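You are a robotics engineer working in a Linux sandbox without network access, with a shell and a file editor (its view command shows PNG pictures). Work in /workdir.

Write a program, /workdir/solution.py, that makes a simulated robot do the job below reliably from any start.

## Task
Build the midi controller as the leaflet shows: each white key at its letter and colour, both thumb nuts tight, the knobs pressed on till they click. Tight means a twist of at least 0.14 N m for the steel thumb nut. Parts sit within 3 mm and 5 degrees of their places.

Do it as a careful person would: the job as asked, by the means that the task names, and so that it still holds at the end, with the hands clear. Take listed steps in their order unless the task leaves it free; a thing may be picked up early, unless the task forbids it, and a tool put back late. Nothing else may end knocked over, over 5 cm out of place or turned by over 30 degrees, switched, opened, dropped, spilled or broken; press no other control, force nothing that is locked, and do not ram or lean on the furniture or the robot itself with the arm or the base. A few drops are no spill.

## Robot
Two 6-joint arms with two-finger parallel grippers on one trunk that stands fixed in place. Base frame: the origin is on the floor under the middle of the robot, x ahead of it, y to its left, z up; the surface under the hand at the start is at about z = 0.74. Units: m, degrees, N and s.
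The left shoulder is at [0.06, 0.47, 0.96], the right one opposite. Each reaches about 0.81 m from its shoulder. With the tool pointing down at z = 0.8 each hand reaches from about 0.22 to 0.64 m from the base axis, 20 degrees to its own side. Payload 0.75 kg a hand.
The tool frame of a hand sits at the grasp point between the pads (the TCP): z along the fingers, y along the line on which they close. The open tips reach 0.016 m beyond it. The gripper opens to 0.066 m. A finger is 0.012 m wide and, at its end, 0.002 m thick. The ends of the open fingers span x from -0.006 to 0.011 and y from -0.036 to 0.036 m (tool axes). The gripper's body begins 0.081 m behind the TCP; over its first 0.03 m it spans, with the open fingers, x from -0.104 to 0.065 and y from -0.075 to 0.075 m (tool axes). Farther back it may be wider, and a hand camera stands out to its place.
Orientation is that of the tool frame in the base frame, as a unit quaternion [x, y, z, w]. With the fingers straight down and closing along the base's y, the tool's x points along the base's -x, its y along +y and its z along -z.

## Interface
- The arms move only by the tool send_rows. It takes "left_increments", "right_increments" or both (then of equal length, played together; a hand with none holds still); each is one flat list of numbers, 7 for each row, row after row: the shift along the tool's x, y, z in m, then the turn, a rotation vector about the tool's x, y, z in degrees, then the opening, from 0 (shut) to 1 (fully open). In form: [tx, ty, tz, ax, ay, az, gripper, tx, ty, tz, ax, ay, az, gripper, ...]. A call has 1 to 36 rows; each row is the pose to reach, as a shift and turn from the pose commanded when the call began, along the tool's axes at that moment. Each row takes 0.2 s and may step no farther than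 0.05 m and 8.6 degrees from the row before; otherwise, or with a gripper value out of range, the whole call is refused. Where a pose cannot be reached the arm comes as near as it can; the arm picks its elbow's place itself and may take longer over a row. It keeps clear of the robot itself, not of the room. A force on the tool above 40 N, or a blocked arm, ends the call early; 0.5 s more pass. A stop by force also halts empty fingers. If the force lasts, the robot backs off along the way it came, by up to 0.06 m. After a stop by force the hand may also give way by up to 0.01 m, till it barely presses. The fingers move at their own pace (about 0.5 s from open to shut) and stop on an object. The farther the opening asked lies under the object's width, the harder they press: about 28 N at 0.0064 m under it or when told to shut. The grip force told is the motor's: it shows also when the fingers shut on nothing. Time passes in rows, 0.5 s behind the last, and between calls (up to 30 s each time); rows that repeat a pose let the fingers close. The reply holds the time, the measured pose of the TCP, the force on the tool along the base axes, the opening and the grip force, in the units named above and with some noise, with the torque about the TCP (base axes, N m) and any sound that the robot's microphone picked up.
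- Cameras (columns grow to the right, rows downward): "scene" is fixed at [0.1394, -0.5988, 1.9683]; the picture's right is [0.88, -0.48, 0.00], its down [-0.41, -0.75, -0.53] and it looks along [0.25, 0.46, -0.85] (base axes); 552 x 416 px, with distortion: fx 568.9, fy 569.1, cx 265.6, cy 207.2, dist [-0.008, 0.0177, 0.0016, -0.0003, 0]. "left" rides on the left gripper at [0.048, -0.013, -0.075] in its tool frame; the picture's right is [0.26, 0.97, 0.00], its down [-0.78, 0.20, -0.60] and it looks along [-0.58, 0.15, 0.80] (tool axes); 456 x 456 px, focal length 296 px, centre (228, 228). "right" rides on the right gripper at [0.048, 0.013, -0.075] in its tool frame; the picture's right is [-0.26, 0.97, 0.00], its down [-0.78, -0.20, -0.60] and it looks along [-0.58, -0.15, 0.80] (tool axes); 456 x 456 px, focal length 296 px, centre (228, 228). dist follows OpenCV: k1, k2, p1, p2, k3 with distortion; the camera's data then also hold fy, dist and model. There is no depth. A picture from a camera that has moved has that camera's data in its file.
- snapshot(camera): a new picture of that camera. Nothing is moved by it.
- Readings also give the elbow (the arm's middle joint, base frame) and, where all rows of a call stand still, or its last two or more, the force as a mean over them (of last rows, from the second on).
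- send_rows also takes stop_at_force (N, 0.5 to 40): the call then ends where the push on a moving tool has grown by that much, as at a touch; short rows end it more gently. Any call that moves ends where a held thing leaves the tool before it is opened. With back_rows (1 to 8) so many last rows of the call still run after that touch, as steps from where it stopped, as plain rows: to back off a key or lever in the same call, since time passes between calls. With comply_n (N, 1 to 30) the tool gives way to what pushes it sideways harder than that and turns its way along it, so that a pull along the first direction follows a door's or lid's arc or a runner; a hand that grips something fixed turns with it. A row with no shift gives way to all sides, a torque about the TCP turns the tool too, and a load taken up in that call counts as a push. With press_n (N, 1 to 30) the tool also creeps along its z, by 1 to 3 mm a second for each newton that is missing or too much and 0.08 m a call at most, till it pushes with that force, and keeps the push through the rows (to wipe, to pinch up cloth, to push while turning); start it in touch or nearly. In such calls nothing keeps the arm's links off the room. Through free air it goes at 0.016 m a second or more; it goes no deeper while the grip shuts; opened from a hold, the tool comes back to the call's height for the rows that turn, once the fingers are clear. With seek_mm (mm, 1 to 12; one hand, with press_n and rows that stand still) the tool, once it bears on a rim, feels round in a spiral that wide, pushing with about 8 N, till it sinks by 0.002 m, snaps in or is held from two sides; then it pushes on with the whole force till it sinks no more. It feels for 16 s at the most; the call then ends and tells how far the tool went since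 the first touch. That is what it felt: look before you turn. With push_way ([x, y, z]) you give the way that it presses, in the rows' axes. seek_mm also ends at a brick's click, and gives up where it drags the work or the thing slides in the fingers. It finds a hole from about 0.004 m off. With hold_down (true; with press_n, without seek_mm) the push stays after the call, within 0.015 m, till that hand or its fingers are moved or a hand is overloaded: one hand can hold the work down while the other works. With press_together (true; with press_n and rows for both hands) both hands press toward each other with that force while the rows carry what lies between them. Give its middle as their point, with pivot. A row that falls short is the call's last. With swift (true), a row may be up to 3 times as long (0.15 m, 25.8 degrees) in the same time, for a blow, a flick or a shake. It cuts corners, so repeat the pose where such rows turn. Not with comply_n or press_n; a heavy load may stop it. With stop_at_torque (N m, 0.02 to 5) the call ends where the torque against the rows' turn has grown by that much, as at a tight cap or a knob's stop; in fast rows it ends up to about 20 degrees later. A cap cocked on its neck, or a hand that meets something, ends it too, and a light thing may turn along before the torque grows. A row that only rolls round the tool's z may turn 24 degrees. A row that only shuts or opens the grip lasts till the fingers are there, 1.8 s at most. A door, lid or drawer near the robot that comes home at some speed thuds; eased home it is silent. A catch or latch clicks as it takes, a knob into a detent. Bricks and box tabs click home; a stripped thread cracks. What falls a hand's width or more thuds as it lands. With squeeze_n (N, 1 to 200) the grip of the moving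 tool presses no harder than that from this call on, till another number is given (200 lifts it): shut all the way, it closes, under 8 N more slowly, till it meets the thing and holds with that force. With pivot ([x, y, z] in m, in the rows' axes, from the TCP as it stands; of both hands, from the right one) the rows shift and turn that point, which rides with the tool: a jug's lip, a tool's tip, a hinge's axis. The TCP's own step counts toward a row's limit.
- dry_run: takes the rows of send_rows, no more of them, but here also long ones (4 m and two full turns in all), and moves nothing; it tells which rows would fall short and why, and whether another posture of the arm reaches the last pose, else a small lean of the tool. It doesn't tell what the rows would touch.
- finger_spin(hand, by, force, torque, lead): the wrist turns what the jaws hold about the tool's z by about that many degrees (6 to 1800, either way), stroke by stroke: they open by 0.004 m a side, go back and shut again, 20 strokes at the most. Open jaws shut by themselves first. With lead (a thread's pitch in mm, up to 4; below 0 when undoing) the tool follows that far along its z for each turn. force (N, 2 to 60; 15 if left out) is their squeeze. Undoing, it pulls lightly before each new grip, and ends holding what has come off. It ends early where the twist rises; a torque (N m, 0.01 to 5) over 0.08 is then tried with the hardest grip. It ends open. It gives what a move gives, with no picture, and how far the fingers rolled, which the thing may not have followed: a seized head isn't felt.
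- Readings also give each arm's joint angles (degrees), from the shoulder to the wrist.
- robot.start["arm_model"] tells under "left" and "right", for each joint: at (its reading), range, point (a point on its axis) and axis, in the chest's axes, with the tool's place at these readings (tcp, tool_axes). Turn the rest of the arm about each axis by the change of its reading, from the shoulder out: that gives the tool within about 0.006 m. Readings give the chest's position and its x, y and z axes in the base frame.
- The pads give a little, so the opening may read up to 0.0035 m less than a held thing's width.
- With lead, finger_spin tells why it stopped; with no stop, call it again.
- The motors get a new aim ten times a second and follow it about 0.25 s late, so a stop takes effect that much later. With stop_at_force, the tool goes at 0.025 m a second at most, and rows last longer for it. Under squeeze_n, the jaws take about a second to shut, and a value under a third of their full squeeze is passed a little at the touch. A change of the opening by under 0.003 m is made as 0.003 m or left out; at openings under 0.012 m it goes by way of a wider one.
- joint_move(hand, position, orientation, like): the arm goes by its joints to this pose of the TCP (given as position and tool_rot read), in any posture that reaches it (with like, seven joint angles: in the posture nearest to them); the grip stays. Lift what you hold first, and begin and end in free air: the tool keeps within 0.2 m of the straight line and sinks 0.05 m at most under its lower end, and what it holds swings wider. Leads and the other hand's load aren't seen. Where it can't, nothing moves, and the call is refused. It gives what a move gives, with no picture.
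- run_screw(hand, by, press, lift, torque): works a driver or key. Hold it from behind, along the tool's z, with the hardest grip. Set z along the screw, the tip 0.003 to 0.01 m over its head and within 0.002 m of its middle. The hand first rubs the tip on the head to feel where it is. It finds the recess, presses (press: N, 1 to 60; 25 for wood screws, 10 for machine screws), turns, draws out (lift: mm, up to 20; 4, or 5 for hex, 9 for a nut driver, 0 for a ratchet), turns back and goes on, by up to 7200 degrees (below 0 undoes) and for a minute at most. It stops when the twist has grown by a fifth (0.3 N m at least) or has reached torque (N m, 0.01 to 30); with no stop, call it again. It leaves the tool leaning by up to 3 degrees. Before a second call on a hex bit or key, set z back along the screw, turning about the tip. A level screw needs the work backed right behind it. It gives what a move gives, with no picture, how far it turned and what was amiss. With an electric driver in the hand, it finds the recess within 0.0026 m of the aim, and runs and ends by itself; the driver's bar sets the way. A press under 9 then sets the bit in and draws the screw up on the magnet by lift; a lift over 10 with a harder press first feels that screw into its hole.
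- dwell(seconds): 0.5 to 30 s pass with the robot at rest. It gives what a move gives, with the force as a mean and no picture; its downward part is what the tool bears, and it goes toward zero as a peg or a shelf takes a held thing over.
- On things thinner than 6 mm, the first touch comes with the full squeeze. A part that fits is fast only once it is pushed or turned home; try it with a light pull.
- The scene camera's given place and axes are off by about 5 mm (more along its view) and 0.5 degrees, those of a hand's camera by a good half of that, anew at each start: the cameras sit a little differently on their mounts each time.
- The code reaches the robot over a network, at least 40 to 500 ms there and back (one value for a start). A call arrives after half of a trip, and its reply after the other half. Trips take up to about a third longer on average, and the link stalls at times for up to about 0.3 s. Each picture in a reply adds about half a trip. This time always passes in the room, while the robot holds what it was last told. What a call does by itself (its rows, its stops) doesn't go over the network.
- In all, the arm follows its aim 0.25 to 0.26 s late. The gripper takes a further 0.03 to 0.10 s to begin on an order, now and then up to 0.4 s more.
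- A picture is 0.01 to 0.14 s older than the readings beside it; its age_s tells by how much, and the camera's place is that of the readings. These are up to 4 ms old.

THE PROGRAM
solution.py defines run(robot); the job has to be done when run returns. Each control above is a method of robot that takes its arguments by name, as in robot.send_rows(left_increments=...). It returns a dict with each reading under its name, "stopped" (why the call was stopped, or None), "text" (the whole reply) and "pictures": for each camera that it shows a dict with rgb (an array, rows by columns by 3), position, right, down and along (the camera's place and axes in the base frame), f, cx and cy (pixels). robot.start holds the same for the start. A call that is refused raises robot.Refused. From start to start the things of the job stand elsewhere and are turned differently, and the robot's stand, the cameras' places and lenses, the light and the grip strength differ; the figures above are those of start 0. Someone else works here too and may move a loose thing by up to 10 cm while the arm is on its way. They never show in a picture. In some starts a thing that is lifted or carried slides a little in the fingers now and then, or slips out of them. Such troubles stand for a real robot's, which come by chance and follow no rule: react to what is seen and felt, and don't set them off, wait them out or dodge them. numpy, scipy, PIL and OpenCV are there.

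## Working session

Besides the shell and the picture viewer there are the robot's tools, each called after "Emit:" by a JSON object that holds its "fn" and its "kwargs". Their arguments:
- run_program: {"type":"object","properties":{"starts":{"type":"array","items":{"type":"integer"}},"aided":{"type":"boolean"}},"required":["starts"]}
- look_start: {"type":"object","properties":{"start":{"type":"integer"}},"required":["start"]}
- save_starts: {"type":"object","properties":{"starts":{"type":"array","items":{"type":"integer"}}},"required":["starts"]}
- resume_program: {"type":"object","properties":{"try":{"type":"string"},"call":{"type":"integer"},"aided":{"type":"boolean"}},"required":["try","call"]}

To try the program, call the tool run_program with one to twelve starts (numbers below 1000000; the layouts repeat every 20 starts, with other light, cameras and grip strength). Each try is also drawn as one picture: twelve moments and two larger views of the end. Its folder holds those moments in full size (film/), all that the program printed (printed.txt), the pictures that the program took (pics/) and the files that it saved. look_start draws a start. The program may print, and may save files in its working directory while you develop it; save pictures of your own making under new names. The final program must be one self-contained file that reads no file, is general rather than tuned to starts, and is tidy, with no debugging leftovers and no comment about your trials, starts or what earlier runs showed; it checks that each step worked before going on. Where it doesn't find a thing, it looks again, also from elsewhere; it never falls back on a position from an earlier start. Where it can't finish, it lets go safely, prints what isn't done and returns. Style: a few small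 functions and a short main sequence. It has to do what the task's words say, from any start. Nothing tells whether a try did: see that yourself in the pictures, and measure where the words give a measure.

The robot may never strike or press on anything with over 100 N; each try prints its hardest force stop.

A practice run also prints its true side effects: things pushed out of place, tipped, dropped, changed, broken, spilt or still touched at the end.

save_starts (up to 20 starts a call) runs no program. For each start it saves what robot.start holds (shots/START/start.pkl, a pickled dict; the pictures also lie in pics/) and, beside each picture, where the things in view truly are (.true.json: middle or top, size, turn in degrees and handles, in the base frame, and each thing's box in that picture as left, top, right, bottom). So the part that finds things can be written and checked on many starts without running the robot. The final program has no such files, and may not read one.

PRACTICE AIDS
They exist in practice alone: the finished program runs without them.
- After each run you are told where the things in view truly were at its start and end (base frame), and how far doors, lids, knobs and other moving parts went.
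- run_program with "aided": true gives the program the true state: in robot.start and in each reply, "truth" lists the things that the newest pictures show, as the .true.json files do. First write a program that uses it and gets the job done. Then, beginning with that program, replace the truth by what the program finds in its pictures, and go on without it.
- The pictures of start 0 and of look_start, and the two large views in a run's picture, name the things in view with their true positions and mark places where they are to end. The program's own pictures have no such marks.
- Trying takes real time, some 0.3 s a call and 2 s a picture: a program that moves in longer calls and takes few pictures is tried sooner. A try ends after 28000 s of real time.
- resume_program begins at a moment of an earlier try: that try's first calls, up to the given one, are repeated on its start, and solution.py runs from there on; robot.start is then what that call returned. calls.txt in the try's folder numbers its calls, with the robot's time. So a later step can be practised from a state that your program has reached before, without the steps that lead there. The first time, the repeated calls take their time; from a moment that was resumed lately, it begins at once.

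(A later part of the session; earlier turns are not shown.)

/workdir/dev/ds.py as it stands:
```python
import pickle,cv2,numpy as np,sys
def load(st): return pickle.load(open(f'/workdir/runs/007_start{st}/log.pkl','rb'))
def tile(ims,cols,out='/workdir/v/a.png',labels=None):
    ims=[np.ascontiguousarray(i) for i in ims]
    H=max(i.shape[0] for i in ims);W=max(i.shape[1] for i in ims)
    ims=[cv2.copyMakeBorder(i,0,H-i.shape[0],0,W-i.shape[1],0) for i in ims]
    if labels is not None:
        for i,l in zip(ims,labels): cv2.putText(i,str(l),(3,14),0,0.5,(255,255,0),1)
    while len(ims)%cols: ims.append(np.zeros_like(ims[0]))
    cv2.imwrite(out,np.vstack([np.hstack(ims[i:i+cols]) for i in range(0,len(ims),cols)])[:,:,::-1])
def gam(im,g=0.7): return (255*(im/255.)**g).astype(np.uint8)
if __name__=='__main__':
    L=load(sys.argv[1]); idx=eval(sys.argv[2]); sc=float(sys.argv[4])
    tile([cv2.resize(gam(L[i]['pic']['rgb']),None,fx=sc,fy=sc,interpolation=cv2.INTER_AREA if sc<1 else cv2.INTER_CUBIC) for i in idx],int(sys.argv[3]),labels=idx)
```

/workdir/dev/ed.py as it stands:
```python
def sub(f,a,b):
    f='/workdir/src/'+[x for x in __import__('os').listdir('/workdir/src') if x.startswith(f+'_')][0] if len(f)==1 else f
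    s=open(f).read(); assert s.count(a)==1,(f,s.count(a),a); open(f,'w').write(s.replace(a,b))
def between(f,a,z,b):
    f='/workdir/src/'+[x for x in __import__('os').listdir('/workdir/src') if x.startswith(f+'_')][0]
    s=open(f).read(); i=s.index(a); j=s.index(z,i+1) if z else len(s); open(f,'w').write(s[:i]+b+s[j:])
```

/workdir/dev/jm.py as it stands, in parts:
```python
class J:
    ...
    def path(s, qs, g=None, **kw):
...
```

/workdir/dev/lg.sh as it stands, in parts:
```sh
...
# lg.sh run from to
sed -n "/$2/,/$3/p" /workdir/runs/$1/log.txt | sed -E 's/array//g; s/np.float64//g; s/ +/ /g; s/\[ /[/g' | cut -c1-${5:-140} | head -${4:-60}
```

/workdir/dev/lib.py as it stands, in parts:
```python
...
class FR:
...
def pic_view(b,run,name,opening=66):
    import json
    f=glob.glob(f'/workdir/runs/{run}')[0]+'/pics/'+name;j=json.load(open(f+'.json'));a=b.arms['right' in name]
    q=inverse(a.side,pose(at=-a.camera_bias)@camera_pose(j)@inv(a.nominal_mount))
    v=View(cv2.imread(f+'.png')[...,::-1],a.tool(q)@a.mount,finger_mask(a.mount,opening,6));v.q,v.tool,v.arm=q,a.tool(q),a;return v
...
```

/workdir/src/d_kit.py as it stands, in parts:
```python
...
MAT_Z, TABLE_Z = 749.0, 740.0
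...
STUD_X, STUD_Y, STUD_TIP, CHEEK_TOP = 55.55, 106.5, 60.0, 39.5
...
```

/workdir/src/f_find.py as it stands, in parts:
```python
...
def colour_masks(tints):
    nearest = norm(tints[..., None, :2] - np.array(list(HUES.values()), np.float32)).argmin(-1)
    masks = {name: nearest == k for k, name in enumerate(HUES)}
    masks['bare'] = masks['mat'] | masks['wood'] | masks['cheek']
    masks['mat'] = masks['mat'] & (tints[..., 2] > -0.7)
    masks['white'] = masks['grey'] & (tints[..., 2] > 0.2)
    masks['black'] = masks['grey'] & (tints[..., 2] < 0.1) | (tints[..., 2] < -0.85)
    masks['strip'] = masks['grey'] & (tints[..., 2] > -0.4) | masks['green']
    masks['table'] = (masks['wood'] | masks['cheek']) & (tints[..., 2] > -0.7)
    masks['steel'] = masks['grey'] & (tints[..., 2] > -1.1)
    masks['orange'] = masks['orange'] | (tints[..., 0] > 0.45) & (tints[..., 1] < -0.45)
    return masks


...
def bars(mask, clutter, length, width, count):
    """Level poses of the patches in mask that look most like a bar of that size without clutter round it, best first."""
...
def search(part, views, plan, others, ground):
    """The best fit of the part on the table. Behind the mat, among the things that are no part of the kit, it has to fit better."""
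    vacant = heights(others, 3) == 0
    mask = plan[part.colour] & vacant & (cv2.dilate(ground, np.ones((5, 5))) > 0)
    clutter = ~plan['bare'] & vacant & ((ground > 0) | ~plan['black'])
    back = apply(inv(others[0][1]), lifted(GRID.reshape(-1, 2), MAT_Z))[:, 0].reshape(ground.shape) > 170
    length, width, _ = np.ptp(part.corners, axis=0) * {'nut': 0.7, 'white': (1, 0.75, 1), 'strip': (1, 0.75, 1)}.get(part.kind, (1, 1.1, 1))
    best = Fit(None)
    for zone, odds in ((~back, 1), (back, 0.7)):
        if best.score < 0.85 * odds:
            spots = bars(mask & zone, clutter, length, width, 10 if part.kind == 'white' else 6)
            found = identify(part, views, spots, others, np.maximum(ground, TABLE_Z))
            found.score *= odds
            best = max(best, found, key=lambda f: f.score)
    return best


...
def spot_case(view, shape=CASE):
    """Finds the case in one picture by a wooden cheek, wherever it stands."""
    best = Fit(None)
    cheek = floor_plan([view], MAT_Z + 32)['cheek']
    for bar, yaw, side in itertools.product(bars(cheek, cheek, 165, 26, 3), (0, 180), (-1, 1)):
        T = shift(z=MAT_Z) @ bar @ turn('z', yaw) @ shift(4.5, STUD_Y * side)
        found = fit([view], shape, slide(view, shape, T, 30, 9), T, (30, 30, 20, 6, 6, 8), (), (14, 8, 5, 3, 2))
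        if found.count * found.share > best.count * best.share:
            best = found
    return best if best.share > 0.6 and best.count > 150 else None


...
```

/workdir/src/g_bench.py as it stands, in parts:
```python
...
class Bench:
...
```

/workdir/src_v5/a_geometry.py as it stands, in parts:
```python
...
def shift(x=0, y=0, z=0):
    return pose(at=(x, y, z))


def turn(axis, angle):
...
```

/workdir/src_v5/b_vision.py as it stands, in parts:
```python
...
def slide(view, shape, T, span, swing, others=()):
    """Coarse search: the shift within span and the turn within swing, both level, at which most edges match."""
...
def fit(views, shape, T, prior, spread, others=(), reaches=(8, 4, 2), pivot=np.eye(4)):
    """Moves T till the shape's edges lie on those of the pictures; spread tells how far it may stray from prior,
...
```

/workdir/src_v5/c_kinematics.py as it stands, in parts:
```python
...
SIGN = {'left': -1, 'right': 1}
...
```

View /workdir/v/a.png

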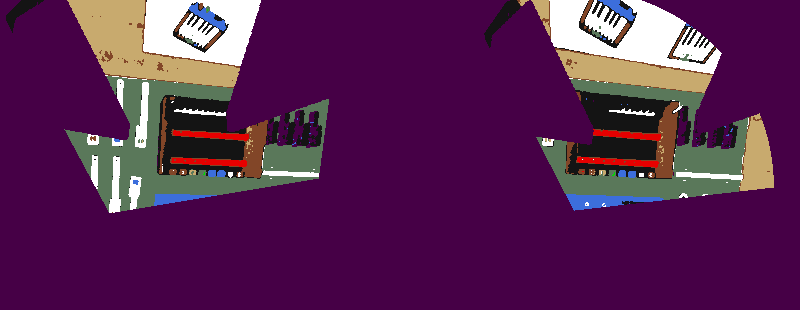

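```bash
cd /workdir/dev; cat > /tmp/e.py <<'E'
from ed import *
between('f',"    for bar, yaw, side in itertools.product(bars(cheek","\n\n# -----",'''    for dy, bar, yaw, side in itertools.product((0, -22, 22, -44, 44), bars(cheek, cheek, 165, 26, 3), (0, 180), (-1, 1)):
        T = shift(z=MAT_Z) @ bar @ turn('z', yaw) @ shift(4.5, STUD_Y * side + dy)
        found = fit([view], shape, slide(view, shape, T, 24, 9), T, (30, 30, 20, 6, 6, 8), (), (14, 8, 5, 3, 2))
        if found.count > 150 and found.share > best.share:
            best = found
        if best.share > 0.72:
            break
    return best if best.share > 0.55 else None
''')
sub('f',"masks['black'] = masks['grey'] & (tints[..., 2] < 0.1) | (tints[..., 2] < -0.85)","masks['dark'] = masks['grey'] & (tints[..., 2] < 0.1) | (tints[..., 2] < -0.85)\n    masks['black'] = masks['dark'] | masks['grey'] & (tints[..., 2] < 0.85)")
sub('f',"((ground > 0) | ~plan['black'])","((ground > 0) | ~plan['dark'])")
E
PYTHONPATH=. python3 /tmp/e.py; cat > /tmp/q.py <<'E'
import sys;sys.path.insert(0,'/workdir/dev')
from lib import *
b=Bench(FR())
for a in b.arms: a.camera_bias=a.camera_bias*0
for d in sorted(glob.glob('/workdir/runs/02[47]_start*'))[int(sys.argv[1])::2]:
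    r=d.split('/')[-1];s=r
    for side in SIGN:
        fs=sorted(glob.glob(d+f'/pics/*_{side}.png'))[1:]
        for f in fs[:2 if r=='027_start33' else 1]:
            t=time.time();x=spot_case(pic_view(b,r,os.path.basename(f)[:-4]));s+=f' | {x.share:.2f} {x.T[:3,3].round()} {time.time()-t:.0f}s' if x else ' | NONE'
    print(s,flush=True)
E
(python3 /tmp/q.py 0 > /tmp/o0 &); python3 /tmp/q.py 1; sleep 5; cat /tmp/o0
```

```text
024_start1 | 0.88 [532.  37. 755.] 2s | 0.87 [529.  23. 746.] 1s
024_start2 | 0.79 [ 470. -121.  762.] 1s | 0.86 [ 472. -105.  751.] 1s
024_start5 | 0.91 [476.  46. 748.] 1s | 0.83 [459.  44. 759.] 2s
027_start20 | 0.88 [564.  31. 755.] 1s | 0.88 [573.  29. 747.] 2s
027_start22 | 0.76 [ 472. -121.  760.] 2s | 0.88 [ 474. -107.  745.] 1s
027_start24 | 0.87 [579. -16. 759.] 1s | 0.88 [588. -11. 750.] 1s
027_start26 | 0.87 [585. -16. 748.] 1s | 0.88 [573.   6. 754.] 1s
027_start28 | 0.83 [518. -38. 726.] 3s | 0.92 [515. -67. 749.] 1s
027_start35 | 0.80 [478. -73. 768.] 1s | 0.88 [468. -58. 748.] 1s
024_start0 | 0.91 [562.  34. 759.] 1s | 0.88 [571.  29. 747.] 2s
024_start11 | 0.89 [529.  36. 743.] 2s | 0.90 [526.  51. 753.] 1s
024_start3 | 0.84 [515. -73. 765.] 1s | 0.91 [513. -60. 747.] 1s
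024_start7 | 0.84 [527. -48. 732.] 2s | 0.91 [521. -70. 748.] 2s
027_start21 | 0.85 [536.  32. 744.] 1s | 0.86 [531.  27. 747.] 1s
027_start23 | 0.84 [525. -70. 760.] 1s | 0.86 [510. -62. 749.] 1s
027_start25 | 0.90 [477.  42. 746.] 1s | 0.86 [461.  45. 759.] 2s
027_start27 | 0.83 [526. -50. 742.] 1s | 0.89 [520. -76. 746.] 1s
```

```bash
cd /workdir; tail -2 /tmp/o0; f(){ sed -E 's/array//g; s/np.float64//g; s/ +/ /g; s/\[ /[/g; s/ ,/,/g' | cut -c1-140 | grep -v "^settle"; }; echo == 38; sed -n '/CHECKPOINT drawn/,$p' runs/027_start38/log.txt | f | head -34; echo == 21; sed -n '/CHECKPOINT contact/,$p' runs/027_start21/log.txt | f | head -32
```

```text
027_start25 | 0.90 [477.  42. 746.] 1s | 0.86 [461.  45. 759.] 2s
027_start27 | 0.83 [526. -50. 742.] 1s | 0.89 [520. -76. 746.] 1s
== 38
CHECKPOINT drawn 136 cpu 73
MOVE contact strip right [0. 0. 1.3] -12 1 seat t 273.9
 part contact strip 0.76 0.76 238 [-0.41 -0.06 0.35 0.2 -0.24 0.02]
 shot 3 fetch contact strip
 grip 18.9 [0.19 0.4 0.74 -0.05 0.04 0.17]
 held 0.65 155 [-0.53 -0.09 0.38 0.02 -0.11 -0.09] w 18.9
 case 0.94 255 (([-0.24, -0.06, 0.12, 0.04, 0.15, -0.04]), (0.3))
 miss [-1.54 0.61 20.19 -0.96 0.53 20.36]
 shot 4 hover contact strip
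 held 0.64 150 [0.17 0.01 -0.26 -0.06 -0.15 -0.06] w 18.9
 case 0.93 225 (([-0.08, -0.04, -0.01, 0.02, -0.05, 0.03]), (0.3))
 miss [-0.35 -1.18 0.49 -0.63 -1.15 0.47]
 shot 5 hover contact strip
 sink [0.73 -0.58 -0.5 0.75 -0.64 -0.25] [0.3 0.5 2.4]
 sink [-0.32 -1.02 -1.5 -0.37 -1.01 -1.59] [-6.5 -6.1 1.1]
 sink [-0.08 -0.71 -0.83 -0.35 -0.66 -1.12] [-6.8 -6.6 1.6]
 sink [-0.67 -0.41 -0.29 -0.46 -0.41 -0.59] [-7.1 -6. 1.4]
 sink [-1.16 0.51 0.47 -1.37 0.53 0.01] [-5.7 -6.7 2. ]
 held 0.62 132 [-0.72 -0.11 0.61 -0.04 -0.23 -0.08] w 18.9
 end [-1.51 1.29 -0.08 -1.56 1.3 -0.72] drop 4.999996903463444
 shot 6 end contact strip
 case 0.82 386 (([0.18, -0.07, -0.31, -0.12, 0., -0.05]), (-0.0))
 seated False 0.62 159 [-0.42 -2.75 0.34 -0.44 -2.86 -1.89]
 shot 7 in contact strip
 case 0.91 503 (([0.1, -0.14, 0.07, 0.05, -0.03, 0.04]), (0.1))
 seated False 0.39 144 [0.2 -0.2 1.52 0.2 -0.02 2.55]
 shot 8 in contact strip
 lies [(0.68), (0.68)] [0.41 -3.92 1.36 -10.8 -0.11 -0.16]
Traceback (most recent call last):
 File "solution.py", line 1821, in run
 persist(b,p,advance,lambda:p.seated);checkpoint(b,p.name)
 ~~~~~~~^^^^^^^^^^^^^^^^^^^^^^^^^^^^^
 File "solution.py", line 1711, in persist
 due(bench, part)
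== 21
CHECKPOINT contact strip 222 cpu 76
MOVE C key left [-35. 0. 9.5] 0 1 seat t 322.9
 part C key 0.96 0.96 107 [0.17 -0.01 0.63 -0.09 -0.14 -0.17]
 shot 9 fetch C key
 grip 21.4 [0.06 -0.01 0.8 0.06 0.13 -0.11]
 held 0.63 64 [0.03 -0.07 -0.57 0.04 0.98 -0.06] w 21.4
 case 0.59 251 (([-0.45, -1.26, -0.51, -0.02, 0.05, -0.14]), (-0.5))
 miss [-0.31 -0.08 22.7 -0.33 0.2 21.13]
 shot 10 hover C key
 held 0.64 66 [0.01 -0.05 -0.51 0.04 1.09 -0.02] w 21.4
 case 0.45 160 (([-0.11, -0.12, -0.08, -0.08, -0.01, -0.03]), (-0.5))
 miss [0.69 -0.02 0.12 0.68 0.06 -0.17]
 shot 11 hover C key
 sink [0.19 0.86 -0.69 0.2 0.8 -0.71] [1.2 -1.5 2.3]
 sink [-0. 1. -0.58 0. 0.93 -0.6 ] [0.5 -1.2 3.2]
 held 0.67 68 [0. 0.01 -0.44 0.01 1. -0.02] w 21.4
 end [0.42 0.92 -1.35 0.44 0.76 -1.23] drop 12.999969591032709
 shot 12 end C key
 case 0.69 453 (([-0.38, 2.92, 0.58, -0.02, 0.07, 0.2 ]), (0.0))
 seated False 0.92 101 [-0.05 -0.1 2.27 0.19 -1.63 7.02]
 shot 13 in C key
 case 0.71 552 (([0.24, 0.01, -0., 0.03, -0.05, 0.02]), (0.0))
 seated False 0.97 166 [-0.44 0.15 0.26 -0.06 -1.59 6.8 ]
 shot 14 in C key
 lies [(0.97), (0.97)] [-0.13 -2.19 5.33 -2.69 3.83 1.69]
Traceback (most recent call last):
 File "solution.py", line 1821, in run
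 persist(b,p,advance,lambda:p.seated);checkpoint(b,p.name)
 ~~~~~~~^^^^^^^^^^^^^^^^^^^^^^^^^^^^^
 File "solution.py", line 1711, in persist
 due(bench, part)
 ~~~^^^^^^^^^^^^^
```

```bash
cd /workdir; ls; wc -l src/*; ls dev; ls runs | tail -40
```

```text
__pycache__
dev
pics
runs
shots
solution.py
src
src_v1
src_v2
src_v3
src_v4
src_v5
start0
v
   82 src/a_geometry.py
  242 src/b_vision.py
   39 src/c_kinematics.py
  202 src/d_kit.py
  221 src/e_arm.py
  275 src/f_find.py
  201 src/g_bench.py
  270 src/h_hands.py
  103 src/j_fasten.py
  131 src/k_job.py
 1766 total
a1.py
a2.py
a3.py
a4.py
a5.py
a6.py
b1.pkl
b1.py
b2.py
b3.py
b4.py
b5.py
b6.py
b7.py
b8.py
b9.py
base.py
bench0.pkl
bench1.pkl
bench13.pkl
bench14.pkl
bench15.pkl
bench18.pkl
bench2.pkl
bench4.pkl
bench6.pkl
bench8.pkl
c1.py
c2.py
c3.py
c4.py
c5.py
c6.py
c7.py
c8.py
cal.pkl
casem.py
d1.py
d2.py
d3.py
d4.py
d5.py
d6.py
devtools.py
ds.py
e1.py
e2.py
e3.py
e4.py
e5.py
e6.py
ed.py
exp.py
fake.py
jm.py
kin.py
lg.sh
lib.py
m1.py
m2.py
m3.py
m4.py
m5.py
m6.py
mk.sh
mkr.sh
mont.py
p1.py
plot.py
q1.py
q2.py
res.py
sh.py
state.py
state1.py
state2.py
t1.py
t10.py
t2.py
t3.py
t4.py
t5.py
t6.py
t7.py
t8.py
t9.py
truth.pkl
x1.py
x2.py
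x3.py
x4.py
x5.py
x6.py
x7.py
x8.py
x9.py
009_start6
009_start7
009_start8
010_start1
011_start1
012_start1
013_start1
014_start1
015_start1
016_start1
017_start1
018_start2
019_start0
019_start1
019_start2
020_start2
021_start1
022_start2
023_start2
024_start0
024_start1
024_start11
024_start2
024_start3
024_start5
024_start7
025_start3
026_start3
027_start20
027_start21
027_start22
027_start23
027_start24
027_start25
027_start26
027_start27
027_start28
027_start33
027_start35
027_start38
```

```bash
cd /workdir; cat src/a_geometry.py src/b_vision.py src/c_kinematics.py src/d_kit.py
```

```text
"""Builds the MIDI controller from its kit. Lengths are in mm, angles in degrees, poses are 4x4 matrices."""
import functools
import itertools

import cv2
import numpy as np
from scipy.optimize import least_squares
from scipy.spatial import ConvexHull
from scipy.spatial.transform import Rotation

# ---------------------------------------------------------------- geometry


def pose(rot=None, at=(0, 0, 0)):
    T = np.eye(4)
    T[:3, 3] = at
    if rot is not None:
        T[:3, :3] = rot
    return T


def shift(x=0, y=0, z=0):
    return pose(at=(x, y, z))


def turn(axis, angle):
    i, j = {'x': (1, 2), 'y': (2, 0), 'z': (0, 1)}[axis]
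    T = np.eye(4)
    T[i, i] = T[j, j] = np.cos(np.radians(angle))
    T[j, i] = np.sin(np.radians(angle))
    T[i, j] = -T[j, i]
    return T


def inv(T):
    return pose(T[:3, :3].T, -T[:3, :3].T @ T[:3, 3])


def apply(T, points):
    return np.asarray(points, float) @ T[:3, :3].T + T[:3, 3]


def step(x):
    """The pose for a shift and a rotation vector."""
    return pose(Rotation.from_rotvec(x[3:], degrees=True).as_matrix(), x[:3])


def gap(A, B):
    """Shift and rotation vector that lead from A to B, in A's axes."""
    D = inv(A) @ B
    return np.r_[D[:3, 3], Rotation.from_matrix(D[:3, :3]).as_rotvec(degrees=True)]


def norm(v):
    return np.linalg.norm(v, axis=-1)


def unit(v):
    return np.asarray(v, float) / np.maximum(norm(v), 1e-9)[..., None]


def heading(T):
    return np.degrees(np.arctan2(T[1, 0], T[0, 0]))


def wrap(angle):
    return (angle + 180) % 360 - 180


def rect(x0, x1, y0, y1):
    return [(x0, y0), (x1, y0), (x1, y1), (x0, y1)]


def circle(x, y, radius, n=16):
    a = np.arange(n) * 2 * np.pi / n
    return np.c_[x + radius * np.cos(a), y + radius * np.sin(a)]


def lifted(outline, z):
    return np.c_[outline, np.full(len(outline), z)]


# ---------------------------------------------------------------- fitting models to pictures

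FOCAL, CENTRE, SIZE = 295.9, 228.0, 456
FINGER = [[(7.3, 0, 16.5), (-2.8, 0, 16.5), (7.3, 1.5, 16.5), (20.6, 28.5, -45), (-24, 2, -45), (-24, 28, -45), (12, 5, -45)],
          [(27, 6, -45), (27.5, 24, -44.5), (32, 6, -53), (32, 24, -53), (-30, 2, -75), (-30, 60, -75), (20, 42, -45),
           (22, 6, -68), (22, 50, -68)]]


class Shape:
    """A rigid thing: convex blocks that hide what is behind them, and the edges that a camera sees of it."""

    def __init__(self):
        self.blocks, self.corners, self.rods = [], [], []
        self.edges, self.skin = np.zeros((0, 12)), np.zeros((0, 3))

    def hull(self, corners):
        hull = ConvexHull(corners)
        self.corners.append(hull.points)
        self.blocks.append(np.unique(hull.equations.round(6), axis=0))
        pairs = {tuple(sorted(pair)) for face in hull.simplices for pair in itertools.combinations(face, 2)}
        lines = [np.linspace(a, b, 2 + int(norm(b - a) / 8)) for a, b in hull.points[np.array(list(pairs))]]
        self.skin = np.unique(np.vstack([self.skin, *lines]), axis=0)

    def block(self, outline, z0, z1):
        self.hull(np.r_[lifted(outline, z0), lifted(outline, z1)])

    def edge(self, a, b, contrast=(0, 0, 0), spacing=2.5, facing=(0, 0, 0)):
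        """contrast: the colour on the left of a -> b less the one on its right; zero takes any edge.
        With facing, the edge counts only when it is seen from that side."""
        a, b = np.array(a, float), np.array(b, float)
        n = max(1, int(norm(b - a) / spacing))
        along = (np.arange(n)[:, None] + 1) / (n + 1)
        self.edges = np.r_[self.edges, np.c_[a + along * (b - a), np.tile(np.r_[unit(b - a), unit(contrast), facing], (n, 1))]]

    def loop(self, outline, z, contrast=(0, 0, 0), spacing=2.5):
        corners = lifted(outline, z)
        for a, b in zip(corners, np.roll(corners, -1, 0)):
            self.edge(a, b, contrast, spacing)

    def walls(self, outline, z0, z1, spacing=4):
        """The foot and the upright edges of a prism."""
        corners = lifted(outline, z0)
        for a, b in zip(corners, np.roll(corners, -1, 0)):
            self.edge(a, b, spacing=spacing, facing=np.cross(unit(b - a), (0, 0, 1)) - (0, 0, 0.25))
            if len(corners) < 10:
                self.edge(a, a + (0, 0, z1 - z0))

    def drum(self, radius, z0, z1, x=0, y=0):
        self.block(circle(x, y, radius), z0, z1)
        self.loop(circle(x, y, radius + 0.1, 24), z1)
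        self.walls(circle(x, y, radius + 0.1, 24), z0, z1)
        self.rods.append((x, y, radius, z0, z1))

    def join(self, other, T):
        for corners in other.corners:
            self.hull(apply(T, corners))
        place, direction, contrast, facing = np.hsplit(other.edges, 4)
        self.edges = np.r_[self.edges, np.c_[apply(T, place), direction @ T[:3, :3].T, contrast, facing @ T[:3, :3].T]]

    def outline(self, eye):
        """Edge samples (place, direction, contrast) as they are seen from eye, with the flanks of round rods."""
        rows = [self.edges[((eye - self.edges[:, :3]) * self.edges[:, 9:]).sum(1) >= 0, :9]]
        for x, y, radius, z0, z1 in self.rods:
            to = eye[:2] - (x, y)
            if norm(to) > 2 * radius:
                z = np.arange(z0 + 1, z1 - 0.5, 1.5)
                for s in (-1, 1):
                    a = np.arctan2(to[1], to[0]) + s * np.arccos(radius / norm(to))
                    row = np.tile(np.r_[x + radius * np.cos(a), y + radius * np.sin(a), 0, 0, 0, s, 0, 0, 0], (len(z), 1))
                    row[:, 2] = z
                    rows.append(row)
        rows = np.vstack(rows)
        ray = unit(eye - rows[:, :3])
        rows[abs(ray[:, 2]) < 0.2, 6:] = 0
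        return rows[abs((ray * rows[:, 3:6]).sum(1)) < 0.93]

    def contains(self, points, swell=0):
        return np.any([(points @ planes[:, :3].T + planes[:, 3]).max(1) < swell for planes in self.blocks], axis=0)

    def touches(self, other, T, margin):
        """Whether the other shape, standing at T in this one's frame, comes within margin."""
        for a, points in ((self, apply(T, other.skin)), (other, apply(inv(T), self.skin))):
            points = points[((points > a.skin.min(0) - margin) & (points < a.skin.max(0) + margin)).all(1)]
            if len(points) and a.contains(points, margin).any():
                return True
        return False

    def hides(self, eye, points, swell=-0.15):
        hidden = np.zeros(len(points), bool)
        for planes in self.blocks:
            near = planes[:, :3] @ eye + planes[:, 3] - swell
            far = points @ planes[:, :3].T + planes[:, 3] - swell
            cut = near / np.where(abs(near - far) < 1e-9, 1e-9, near - far)
            enter = np.where(near > 0, np.where(far < 0, cut, 2), 0).max(1)
            leave = np.where((near <= 0) & (far > 0), cut, 1).min(1)
            hidden |= enter < leave
        return hidden


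def pixel(points):
    return CENTRE + FOCAL * points[..., :2] / np.maximum(points[..., 2:], 1)


def finger_mask(mount, opening, margin):
    mask = np.zeros((SIZE, SIZE), np.uint8)
    for piece, s in itertools.product(FINGER, (-1, 1)):
        corners = (np.array(piece) + (0, opening / 2, 0)) * (1, s, 1)
        cv2.fillConvexPoly(mask, cv2.convexHull(pixel(apply(inv(mount), corners)).round().astype(np.int32)), 1)
    return cv2.dilate(mask, cv2.getStructuringElement(cv2.MORPH_ELLIPSE, (2 * margin + 1,) * 2)) > 0


class View:
    """A picture with the camera's pose and the pixels that the fingers cover."""

    def __init__(self, rgb, camera, covered):
        self.rgb, self.camera, self.covered = rgb.astype(np.float32), camera, covered
        self.smooth, self.tints = cv2.GaussianBlur(self.rgb, (0, 0), 0.7), None

    def colours(self, uv, image=None):
        flat = np.ascontiguousarray(uv.reshape(len(uv), -1, 2), np.float32)
        found = cv2.remap(self.smooth if image is None else image, flat, None, cv2.INTER_LINEAR, borderMode=cv2.BORDER_REPLICATE)
        return found.reshape(uv.shape[:-1] + (-1,))

    def shows(self, points, others=()):
        """Which of these points (base frame) are in the picture, clear of the fingers and of other things."""
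        local = apply(inv(self.camera), points)
        uv = pixel(local)
        ok = (local[:, 2] > 20) & (abs(uv - CENTRE).max(1) < CENTRE - 4)
        ok[ok] = ~self.covered[tuple(uv[ok].round().astype(int).T[::-1])]
        for shape, T in others:
            ok[ok] = ~shape.hides(apply(inv(T), self.camera[:3, 3]), apply(inv(T), points[ok]), 1.0)
        return ok

    def edges(self, shape, T, others=()):
        """The shape's edge samples that should be visible when it stands at T."""
        eye = apply(inv(T), self.camera[:3, 3])
        rows = shape.outline(eye)
        rows = rows[self.shows(apply(T, rows[:, :3]), others)]
        return rows[~shape.hides(eye, rows[:, :3])]

    def project(self, rows, T):
        """Pixels of edge samples, their normals toward the edge's left, and how the pixels move with a step of T."""
        M = inv(self.camera) @ T
        local = apply(M, rows[:, :3])
        uv = pixel(local)
        slope = np.concatenate([np.broadcast_to(np.eye(2), (len(rows), 2, 2)), -(local[:, :2] / local[:, 2:])[..., None]], 2)
        slope = slope @ M[:3, :3] * (FOCAL / local[:, 2, None, None])
        tangent = unit(np.einsum('nij,nj->ni', slope, rows[:, 3:6]))
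        motion = np.concatenate([slope, np.cross(rows[:, None, :3], slope) * np.pi / 180], 2)
        return uv, tangent[:, ::-1] * (1, -1), motion


def strength(change, level, contrast):
    """How well a change of colour across an edge matches the expected contrast, from 0 to 1."""
    size = np.where(contrast.any(-1), (change * contrast).sum(-1), norm(change))
    return np.maximum(size, 0) / (level + 30)


def edge_candidates(view, uv, normal, contrast, reach):
    """Offsets and weights of the colour steps within reach pixels to both sides of each edge sample."""
    s = np.arange(-reach - 2, reach + 3.0)
    line = uv[:, None] + s[:, None] * normal[:, None]
    profile = sum(view.colours(line + k * normal[:, None, ::-1] * (1, -1)) for k in (-1.5, 0, 1.5)) / 3
    change = (profile[:, 2:] - profile[:, :-2]) / 2
    size = strength(change, 0, contrast[:, None])
    a, b, c = size[:, :-2], size[:, 1:-1], size[:, 2:]
    offset = s[2:-2] + np.clip((c - a) / (2 * np.maximum(2 * b - a - c, 1e-6)), -0.5, 0.5)
    b = b * 30 / (profile[:, 2:-2].mean(2) + 30)
    return offset, ((size[:, 1:-1] >= a) & (size[:, 1:-1] > c)) * b ** 2 / (b ** 2 + 0.05 ** 2)


def balance(rows):
    """Weights for edge samples under which a long thing's few cross edges count as much as its sides."""
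    across = abs(rows[:, 4]) > 0.75
    weight = 1 / np.maximum(np.where(across, across.sum(), (~across).sum()), 6)
    return weight / weight.sum()


def slide(view, shape, T, span, swing, others=()):
    """Coarse search: the shift within span and the turn within swing, both level, at which most edges match."""
    rows = view.edges(shape, T, others)
    if len(rows) < 10:
        return T
    across = abs(rows[:, 4]) > 0.75
    rows = np.vstack([some[::1 + len(some) // 90] for some in (rows[across], rows[~across])])
    uv, normal, motion = view.project(rows, T)
    level = T[:3, :3].T
    scale = [norm(motion[:, :, :3] @ level[:, 0]).mean(), norm(motion[:, :, 3:] @ level[:, 2]).max()]
    pitch = max(2.0, span * scale[0] / 10)
    blurred = cv2.GaussianBlur(view.rgb, (0, 0), 0.6 * pitch)
    table = np.dstack([np.gradient(blurred, axis=1) * pitch, np.gradient(blurred, axis=0) * pitch, blurred.mean(2)])
    table[view.covered, :6] = 0
    grid = [np.linspace(-r, r, 2 * int(np.ceil(r * k / pitch)) + 1) for r, k in ((span, scale[0]), (swing, scale[1] / 1.5))]
    best = (-1, None)
    for angle in grid[1]:
        moves = np.array([np.r_[level @ (x, y, 0), level[:, 2] * angle] for x in grid[0] for y in grid[0]])
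        at = np.clip(uv + np.einsum('nij,kj->kni', motion, moves), 0, SIZE - 1).round().astype(int)
        found = table[at[..., 1], at[..., 0]]
        size = strength(found[..., :3] * normal[:, :1] + found[..., 3:6] * normal[:, 1:], found[..., 6], rows[:, 6:])
        score = size / (size + 0.15) @ balance(rows)
        if score.max() > best[0]:
            best = (score.max(), moves[score.argmax()])
    return T @ step(best[1])


class Fit:
    """A fitted pose, the share and number of edge samples that agree with it, and its information matrix."""

    def __init__(self, T, share=0.0, count=0, info=np.zeros((6, 6))):
        self.T, self.share, self.count, self.info, self.score = T, share, count, info, 0.0


def edge_terms(view, shape, T, others, reach):
    rows = view.edges(shape, T, others)
    if not len(rows):
        return rows, np.zeros((0, 6)), *np.zeros((2, 0, 2 * reach + 3))
    uv, normal, motion = view.project(rows, T)
    return rows, np.einsum('ni,nij->nj', normal, motion), *edge_candidates(view, uv, normal, rows[:, 6:], reach + 1)


def fit(views, shape, T, prior, spread, others=(), reaches=(8, 4, 2), pivot=np.eye(4)):
    """Moves T till the shape's edges lie on those of the pictures; spread tells how far it may stray from prior,
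    along and about the axes of pivot, a pose in the shape's frame."""
    loose = np.array([gap(pivot, step(0.01 * x) @ pivot) * 100 for x in np.eye(6)]) / spread
    hold = loose @ loose.T
    for reach in reaches:
        rows, J, offset, weight = map(np.vstack, zip(*[edge_terms(view, shape, T, others, reach) for view in views]))
        if len(J) < 8:
            return Fit(T)
        x, start, each = np.zeros(6), gap(prior, T), np.arange(len(J))
        for width in reach * np.array([0.8, 0.6, 0.45, 0.35]):
            miss = offset - (J @ x)[:, None]
            match = weight / (1 + (miss / width) ** 2) ** 2
            pick = match.argmax(1)
            w = match[each, pick] * 0.25
            info = J.T @ (J * w[:, None])
            x = np.linalg.solve(info + hold, J.T @ (w * offset[each, pick]) - hold @ start)
        T = T @ step(x)
    agree = (weight * (abs(offset - (J @ x)[:, None]) < 1.2)).max(1)
    return Fit(T, agree @ balance(rows), agree.sum(), info)


# ---------------------------------------------------------------- arm kinematics

SIGN = {'left': -1, 'right': 1}
UPPER, FORE, HAND, CRANK = 305.86, 300.0, 199.64, 11.227
DOWN = turn('y', 180)


def shoulder(side):
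    return np.array([60.0, -470.0 * SIGN[side], 960.0])


def joint_frames(side, q):
    """The frames behind each of the six joints; the last one is the tool's."""
    s = SIGN[side]
    links = (pose(at=shoulder(side)) @ turn('z', s * q[0]), turn('y', q[1] + CRANK), shift(z=UPPER) @ turn('y', q[2] - CRANK),
             shift(z=FORE) @ turn('z', s * q[3]), turn('y', q[4]), turn('z', s * q[5]) @ shift(z=HAND))
    return list(itertools.accumulate(links, np.matmul))


def forward(side, q):
    return joint_frames(side, q)[-1]


def stretch(side, T):
    return norm(T[:3, 3] - HAND * T[:3, 2] - shoulder(side))


def inverse(side, T):
    wrist = T[:3, 3] - HAND * T[:3, 2] - shoulder(side)
    d = np.clip(norm(wrist), 50, UPPER + FORE - 0.5)
    bend = np.degrees(np.arccos((d * d - UPPER ** 2 - FORE ** 2) / (2 * UPPER * FORE)))
    up = np.degrees(np.arctan2(norm(wrist[:2]), wrist[2]) - np.arccos((d * d + UPPER ** 2 - FORE ** 2) / (2 * UPPER * d)))
    azimuth = np.degrees(np.arctan2(wrist[1], wrist[0]))
    R = inv(turn('z', azimuth) @ turn('y', up + bend)) @ T
    a, b, c = np.degrees([np.arctan2(R[1, 2], R[0, 2]), np.arccos(np.clip(R[2, 2], -1, 1)), np.arctan2(R[2, 1], -R[2, 0])])
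    s = SIGN[side]
    return np.array([s * azimuth, up - CRANK, bend + CRANK, s * a, b, s * c])


# ---------------------------------------------------------------- the kit
# A part's origin is the middle of its underside, x runs along it. The case's x runs from its letters to its hinge pins.

MAT_Z, TABLE_Z = 749.0, 740.0
BRIGHT, DARK, RED = (1, 1, 1), (-1, -1, -1), (1, -0.5, -0.5)
PITCH, HINGE_X, HOLE_X, KEY_BED, HINGE_TIP = 23.5, 59.55, 61.95, 19.5, 39.0
STUD_X, STUD_Y, STUD_TIP, CHEEK_TOP = 55.55, 106.5, 60.0, 39.5
# letter: label colour, the label's hue against the mat, and the two sides of the key's shank
WHITE_KEYS = {'C': ((200, 50, 50), (1.10, 0.02), -1.65, 11.05), 'D': ((235, 130, 45), (0.62, -0.28), -6.33, 6.33),
              'E': ((235, 200, 55), (0.27, -0.80), -11.05, 1.65), 'F': ((80, 170, 70), (-0.40, -0.42), -0.95, 11.05),
              'G': ((50, 165, 165), (-0.52, 0.12), -4.34, 7.67), 'A': ((60, 100, 190), (-0.20, 0.56), -7.67, 4.34),
              'B': ((150, 70, 185), (0.52, 0.70), -11.05, 0.95), 'high C': ((230, 100, 150), (0.64, 0.28), -11.05, 11.05)}
BLACK_KEYS = {'C#': 72.83, 'D#': 44.65, 'F#': 3.36, 'G#': -23.5, 'A#': -50.36}
SHAFTS, SHAFT_Y, RAIL_TOP, SHAFT_TIP = {'orange': -66.3, 'green': -26.3}, 2.2, 9.5, 23.0


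def label_y(letter):
    return (3.5 - list(WHITE_KEYS).index(letter)) * PITCH


def case_shape():
    s = Shape()
    for side in (-1, 1):
        s.block(rect(-87.1, 78.05, 95.2 * side, 117.8 * side), 0, 38.9)
        s.block(circle(STUD_X, STUD_Y * side, 2.5, 6), 38, STUD_TIP)
        top = lifted([(-87.1, 95.4 * side), (-87.1, 117.65 * side), (78.05, 117.65 * side), (78.05, 95.4 * side)][::-side], 38.9)
        for i in range(4):
            s.edge(top[i], top[(i + 1) % 4], (1, -0.8, -0.2) if i < 3 else (1, 0, -0.5), 4)
    for x0, x1, z, contrast in ((-60.35, -48.5, 19.55, RED), (2.55, 12.45, 19.55, RED), (51.6, 67.2, 19.4, BRIGHT)):
        s.block(rect(x0, x1, -94.45, 94.45), 0, z)
        s.loop(rect(x0, x1, -94.45, 94.45), z, contrast)
    for x0, x1, z in ((69.3, 78.5, 38.7), (-87.4, -74.9, 19.0), (-87, 78, 9.0), (-36, -34.1, 12.8), (-10.9, -9, 12.8)):
        s.block(rect(x0, x1, -94.45, 94.45), 0, z)
    for letter, (colour, _, _, _) in WHITE_KEYS.items():
        s.loop(rect(-85.65, -75.65, label_y(letter) - 6, label_y(letter) + 6), 19.0, np.array(colour) - 0.7 * np.mean(colour))
    return s


def white_key_shape(letter):
    colour, _, y0, y1 = WHITE_KEYS[letter]
    s = Shape()
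    s.block(rect(-69.9, -25.1, -11.05, 11.05), 0, 15)
    s.block(rect(-30, 69.9, y0, y1), 0, 15)
    outline = list(dict.fromkeys([(-69.9, -11.05), (-25.1, -11.05), (-25.1, y0), (69.9, y0), (69.9, y1), (-25.1, y1), (-25.1, 11.05), (-69.9, 11.05)]))
    top = lifted(outline, 15)
    for a, b in zip(top, np.roll(top, -1, 0)):
        s.edge(a, b, BRIGHT, 2.5 if a[1] == b[1] else 1.5)
    s.walls(outline, 0, 15, 6)
    s.loop(rect(-63, -53, -6, 6), 15, np.array(colour) - 230, 2)
    s.loop(circle(HOLE_X, (y0 + y1) / 2, 2.58, 12), 15, DARK)
    return s


def black_key_shape():
    s = Shape()
    s.block(rect(-46.8, 46.8, -5.8, 5.8), 0, 14.8)
    s.block(rect(-45.3, 8.8, -4.9, 4.9), 10, 24.8)
    s.loop(rect(-46.8, 46.8, -5.8, 5.8), 14.8)
    s.loop(rect(-45.3, 8.8, -4.9, 4.9), 24.8)
    s.walls(rect(-46.8, 46.8, -5.8, 5.8), 0, 14.8, 2.5)
    for x, y in rect(-45.3, 8.8, -4.9, 4.9):
        s.edge((x, y, 14.8), (x, y, 24.8))
    s.loop(circle(38.9, 0, 2.58, 12), 14.8, DARK)
    return s


def strip_shape():
    s = Shape()
    s.block(rect(-94, 94, -10, 10), 0, 2.6)
    s.block(rect(-92, 92, -7, 7), 1, 5.5)
    s.loop(rect(-94, 94, -10, 10), 2.6, (-1, 0.6, -0.4), 3)
    s.loop(rect(-92, 92, -7, 7), 5.5, (1, -0.3, 0.7), 3)
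    for x in np.arange(-6, 7) * 14.1:
        s.hull(np.r_[lifted(circle(x, 0, 5.2, 6), 5.4), lifted(circle(x, 0, 3.7, 6), 8.7)])
        s.loop(circle(x, 0, 3.85, 10), 8.75, BRIGHT)
    return s


def rail_shape():
    s = Shape()
    s.block(rect(-118, 118, -23, 23), 0, RAIL_TOP)
    s.loop(rect(-118, 118, -23, 23), RAIL_TOP, (-1, 0, 1))
    s.walls(rect(-118, 118, -23, 23), 0, RAIL_TOP, 8)
    s.loop(rect(12.25, 78.35, -4.2, 15.85), RAIL_TOP, spacing=1.5)
    for x in (-STUD_Y, STUD_Y):
        s.loop(circle(x, 0, 3.28, 14), RAIL_TOP, DARK)
    for x in SHAFTS.values():
        s.block(circle(x, SHAFT_Y, 2.76, 8), RAIL_TOP - 1, SHAFT_TIP)
        s.loop(circle(x, SHAFT_Y, 2.76, 8), SHAFT_TIP - 0.3)
    return s


def round_shape(drums, holes):
    s = Shape()
    for radius, z0, z1 in drums:
        s.drum(radius, z0, z1)
    for z in holes:
        s.loop(circle(0, 0, 3.1, 16)[::1 if z else -1], z, DARK)
    return s


def pin_shape(radius, chamfer, length):
    """A stud or shaft with its tip at the origin."""
    s = Shape()
    s.block(circle(0, 0, radius), -length, -chamfer)
    s.loop(circle(0, 0, radius - chamfer, 16), 0, BRIGHT)
    s.walls(circle(0, 0, radius + 0.05, 16), -length, 0)
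    s.rods.append((0, 0, radius, -length, -chamfer))
    return s


@functools.cache
def assembly(parts):
    """The case with these parts in their seats."""
    s = case_shape()
    for part in parts:
        s.join(part.shape, part.seat)
    return s


CASE, BAR = case_shape(), turn('z', 90) @ shift(0, 81.15, 12)
PINS = {'nut': pin_shape(2.5, 0.85, 11), 'knob': pin_shape(2.9, 0.65, 11)}
# The ways that a long (False) or a round (True) part can lie, each with its odds.
RESTS = {False: [([np.eye(4)], 1), ([turn('x', 22), turn('x', -22)], 0.95), ([turn('x', a) for a in (90, -90, 180)], 0.75)],
         True: [([np.eye(4)], 1.2), ([turn('x', 180)] + [turn('z', a) @ turn('y', 90) for a in range(0, 180, 30)], 1.1)]}


class Grip:
    """The tool in the frame of a part that lies turned by rest: closing along y on width, pitched toward +x,
    the fingers' lowest corners at the height of tips."""

    def __init__(self, tips, width, pitch, flip, cost=0.0, rest=np.eye(4)):
        lean = shift(z=5 * abs(np.sin(np.radians(pitch)))) @ turn('y', -pitch)
        self.T = inv(rest) @ shift(*tips) @ lean @ turn('z', 180 * flip) @ DOWN @ shift(-2.4, 0, -16.5)
        self.width, self.cost, self.upright = width, cost + (pitch / 35) ** 2, rest[2, 2] > 0.9
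        self.pitch, self.flip, self.tips = pitch, flip, tips  # DEV


def odd_grips(shape, rests, places):
    """Grips for a thing that has toppled over, at these shares of its length."""
    grips = []
    for rest, place in itertools.product(rests, places):
        skin = apply(rest, shape.skin)
        x = skin[:, 0].min() + place * np.ptp(skin[:, 0])
        near = skin[abs(skin[:, 0] - x) < 7]
        low, high = near.min(0), near.max(0)
        tips = (x, (low[1] + high[1]) / 2, max(low[2] + 3, high[2] - 14))
        grips += [Grip(tips, high[1] - low[1], pitch, flip, 2, rest) for pitch in range(-40, 41, 20) for flip in (0, 1)]
    return grips


class Part:
    """seat is the part's place in the case and T where it is now, if that is known. holes go over pins that begin entry above the
    seat, and it may be let go up to drop above it. Each of sites is a place to grip: the fingertips, the width and a cost."""

    def __init__(self, name, kind, shape, colour, seat, holes, entry, drop, sites):
        self.name, self.kind, self.shape, self.colour, self.seat = name, kind, shape, colour, seat
        self.holes, self.entry, self.drop = lifted(holes, 0), entry, drop
        self.round, self.proud = kind in ('nut', 'knob'), {'nut': 5.2, 'knob': 1.5}.get(kind, 0)
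        self.turns = [turn('z', angle) for angle in range(0, 360, 15 if self.round else 360)]
        if self.round:  # best held so that the camera looks straight down on the pin
            self.grips = [Grip(np.add(tips, (pitch / 14, 0, 0)), width, pitch, flip, abs(pitch + (22, -22)[flip]) / 25)
                          for tips, width, _ in sites for pitch in range(0, 51, 5) for flip in (0, 1)]
            self.grips += odd_grips(shape, [turn('y', 90), turn('x', 180)], [0.55])
        else:
            self.grips = [Grip(tips, width, pitch, flip, cost + 0.3 * (1 - flip))
                          for tips, width, cost in sites for pitch in range(-48, 49, 6) for flip in (0, 1)]
            self.grips += odd_grips(shape, [turn('x', angle) for angle in (90, -90, 180)], [0.2, 0.5, 0.8])
        self.corners = np.vstack(shape.corners)
        self.middle = (self.corners.min(0) + self.corners.max(0)) / 2
        spots = np.random.default_rng(0).uniform(self.corners.min(0), self.corners.max(0), (400, 3))
        self.inside = spots[shape.contains(spots, -0.9)][:60]
        self.T, self.seated, self.fast = None, False, not self.round


def white_key(letter):
    _, _, y0, y1 = WHITE_KEYS[letter]
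    sites = [((x, 0, 9.5), 22.1, cost) for x, cost in ((-60, 0.4), (-48, 0.1), (-35, 0))]
    sites += [((x, (y0 + y1) / 2, 9.5), y1 - y0, cost) for x, cost in ((-12, 0.1), (15, 0.2), (45, 0.5))]
    return Part(letter + ' key', 'white', white_key_shape(letter), 'white', shift(HINGE_X - HOLE_X, label_y(letter), KEY_BED),
                [(HOLE_X, (y0 + y1) / 2), (-20, 0)], HINGE_TIP - KEY_BED, 12, sites)


def kit():
    """The parts in the leaflet's order."""
    across = turn('z', -90)
    rail = shift(STUD_X, 0, CHEEK_TOP) @ across
    parts = [Part('contact strip', 'strip', strip_shape(), 'strip', shift(-22.5, 0, 10.7) @ across, [(-60, 0), (60, 0)], CHEEK_TOP - 10.7, 4,
                  [((x, 0, 1.3), 20, (x / 50) ** 2) for x in range(-60, 61, 20)])]
    parts += [white_key(letter) for letter in WHITE_KEYS]
    parts += [Part(name + ' key', 'black', black_key_shape(), 'black', shift(HINGE_X - 38.9, y, KEY_BED), [(38.9, 0), (-30, 0)], HINGE_TIP - KEY_BED, 4,
                   [((x, 0, 17.5), 9.8, cost) for x, cost in ((-36, 0.3), (-20, 0.1), (-3, 0))] + [((25, 0, 5), 11.6, 0.3)])
              for name, y in BLACK_KEYS.items()]
    parts += [Part('control rail', 'rail', rail_shape(), 'blue', rail, [(-STUD_Y, 0), (STUD_Y, 0)], STUD_TIP - CHEEK_TOP, 6,
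                   [((x, 0, 2), 46, (x / 45) ** 2) for x in range(-75, 76, 15)])]
    parts += [Part(side + ' thumb nut', 'nut', round_shape([(7, 0, 5), (10, 5, 16)], (0, 16)), 'steel', rail @ shift(STUD_Y * SIGN[side], 0, RAIL_TOP),
                   [(0, 0)], STUD_TIP - CHEEK_TOP - RAIL_TOP, 4, [((0, 0, 5), 20, 0)]) for side in SIGN]
    parts += [Part(colour + ' knob', 'knob', round_shape([(9, 0, 17)], (0,)), colour, rail @ shift(x, SHAFT_Y, RAIL_TOP + 2.5),
                   [(0, 0)], SHAFT_TIP - RAIL_TOP - 2.5, 4, [((0, 0, 5), 18, 0)]) for colour, x in SHAFTS.items()]
    return parts
```

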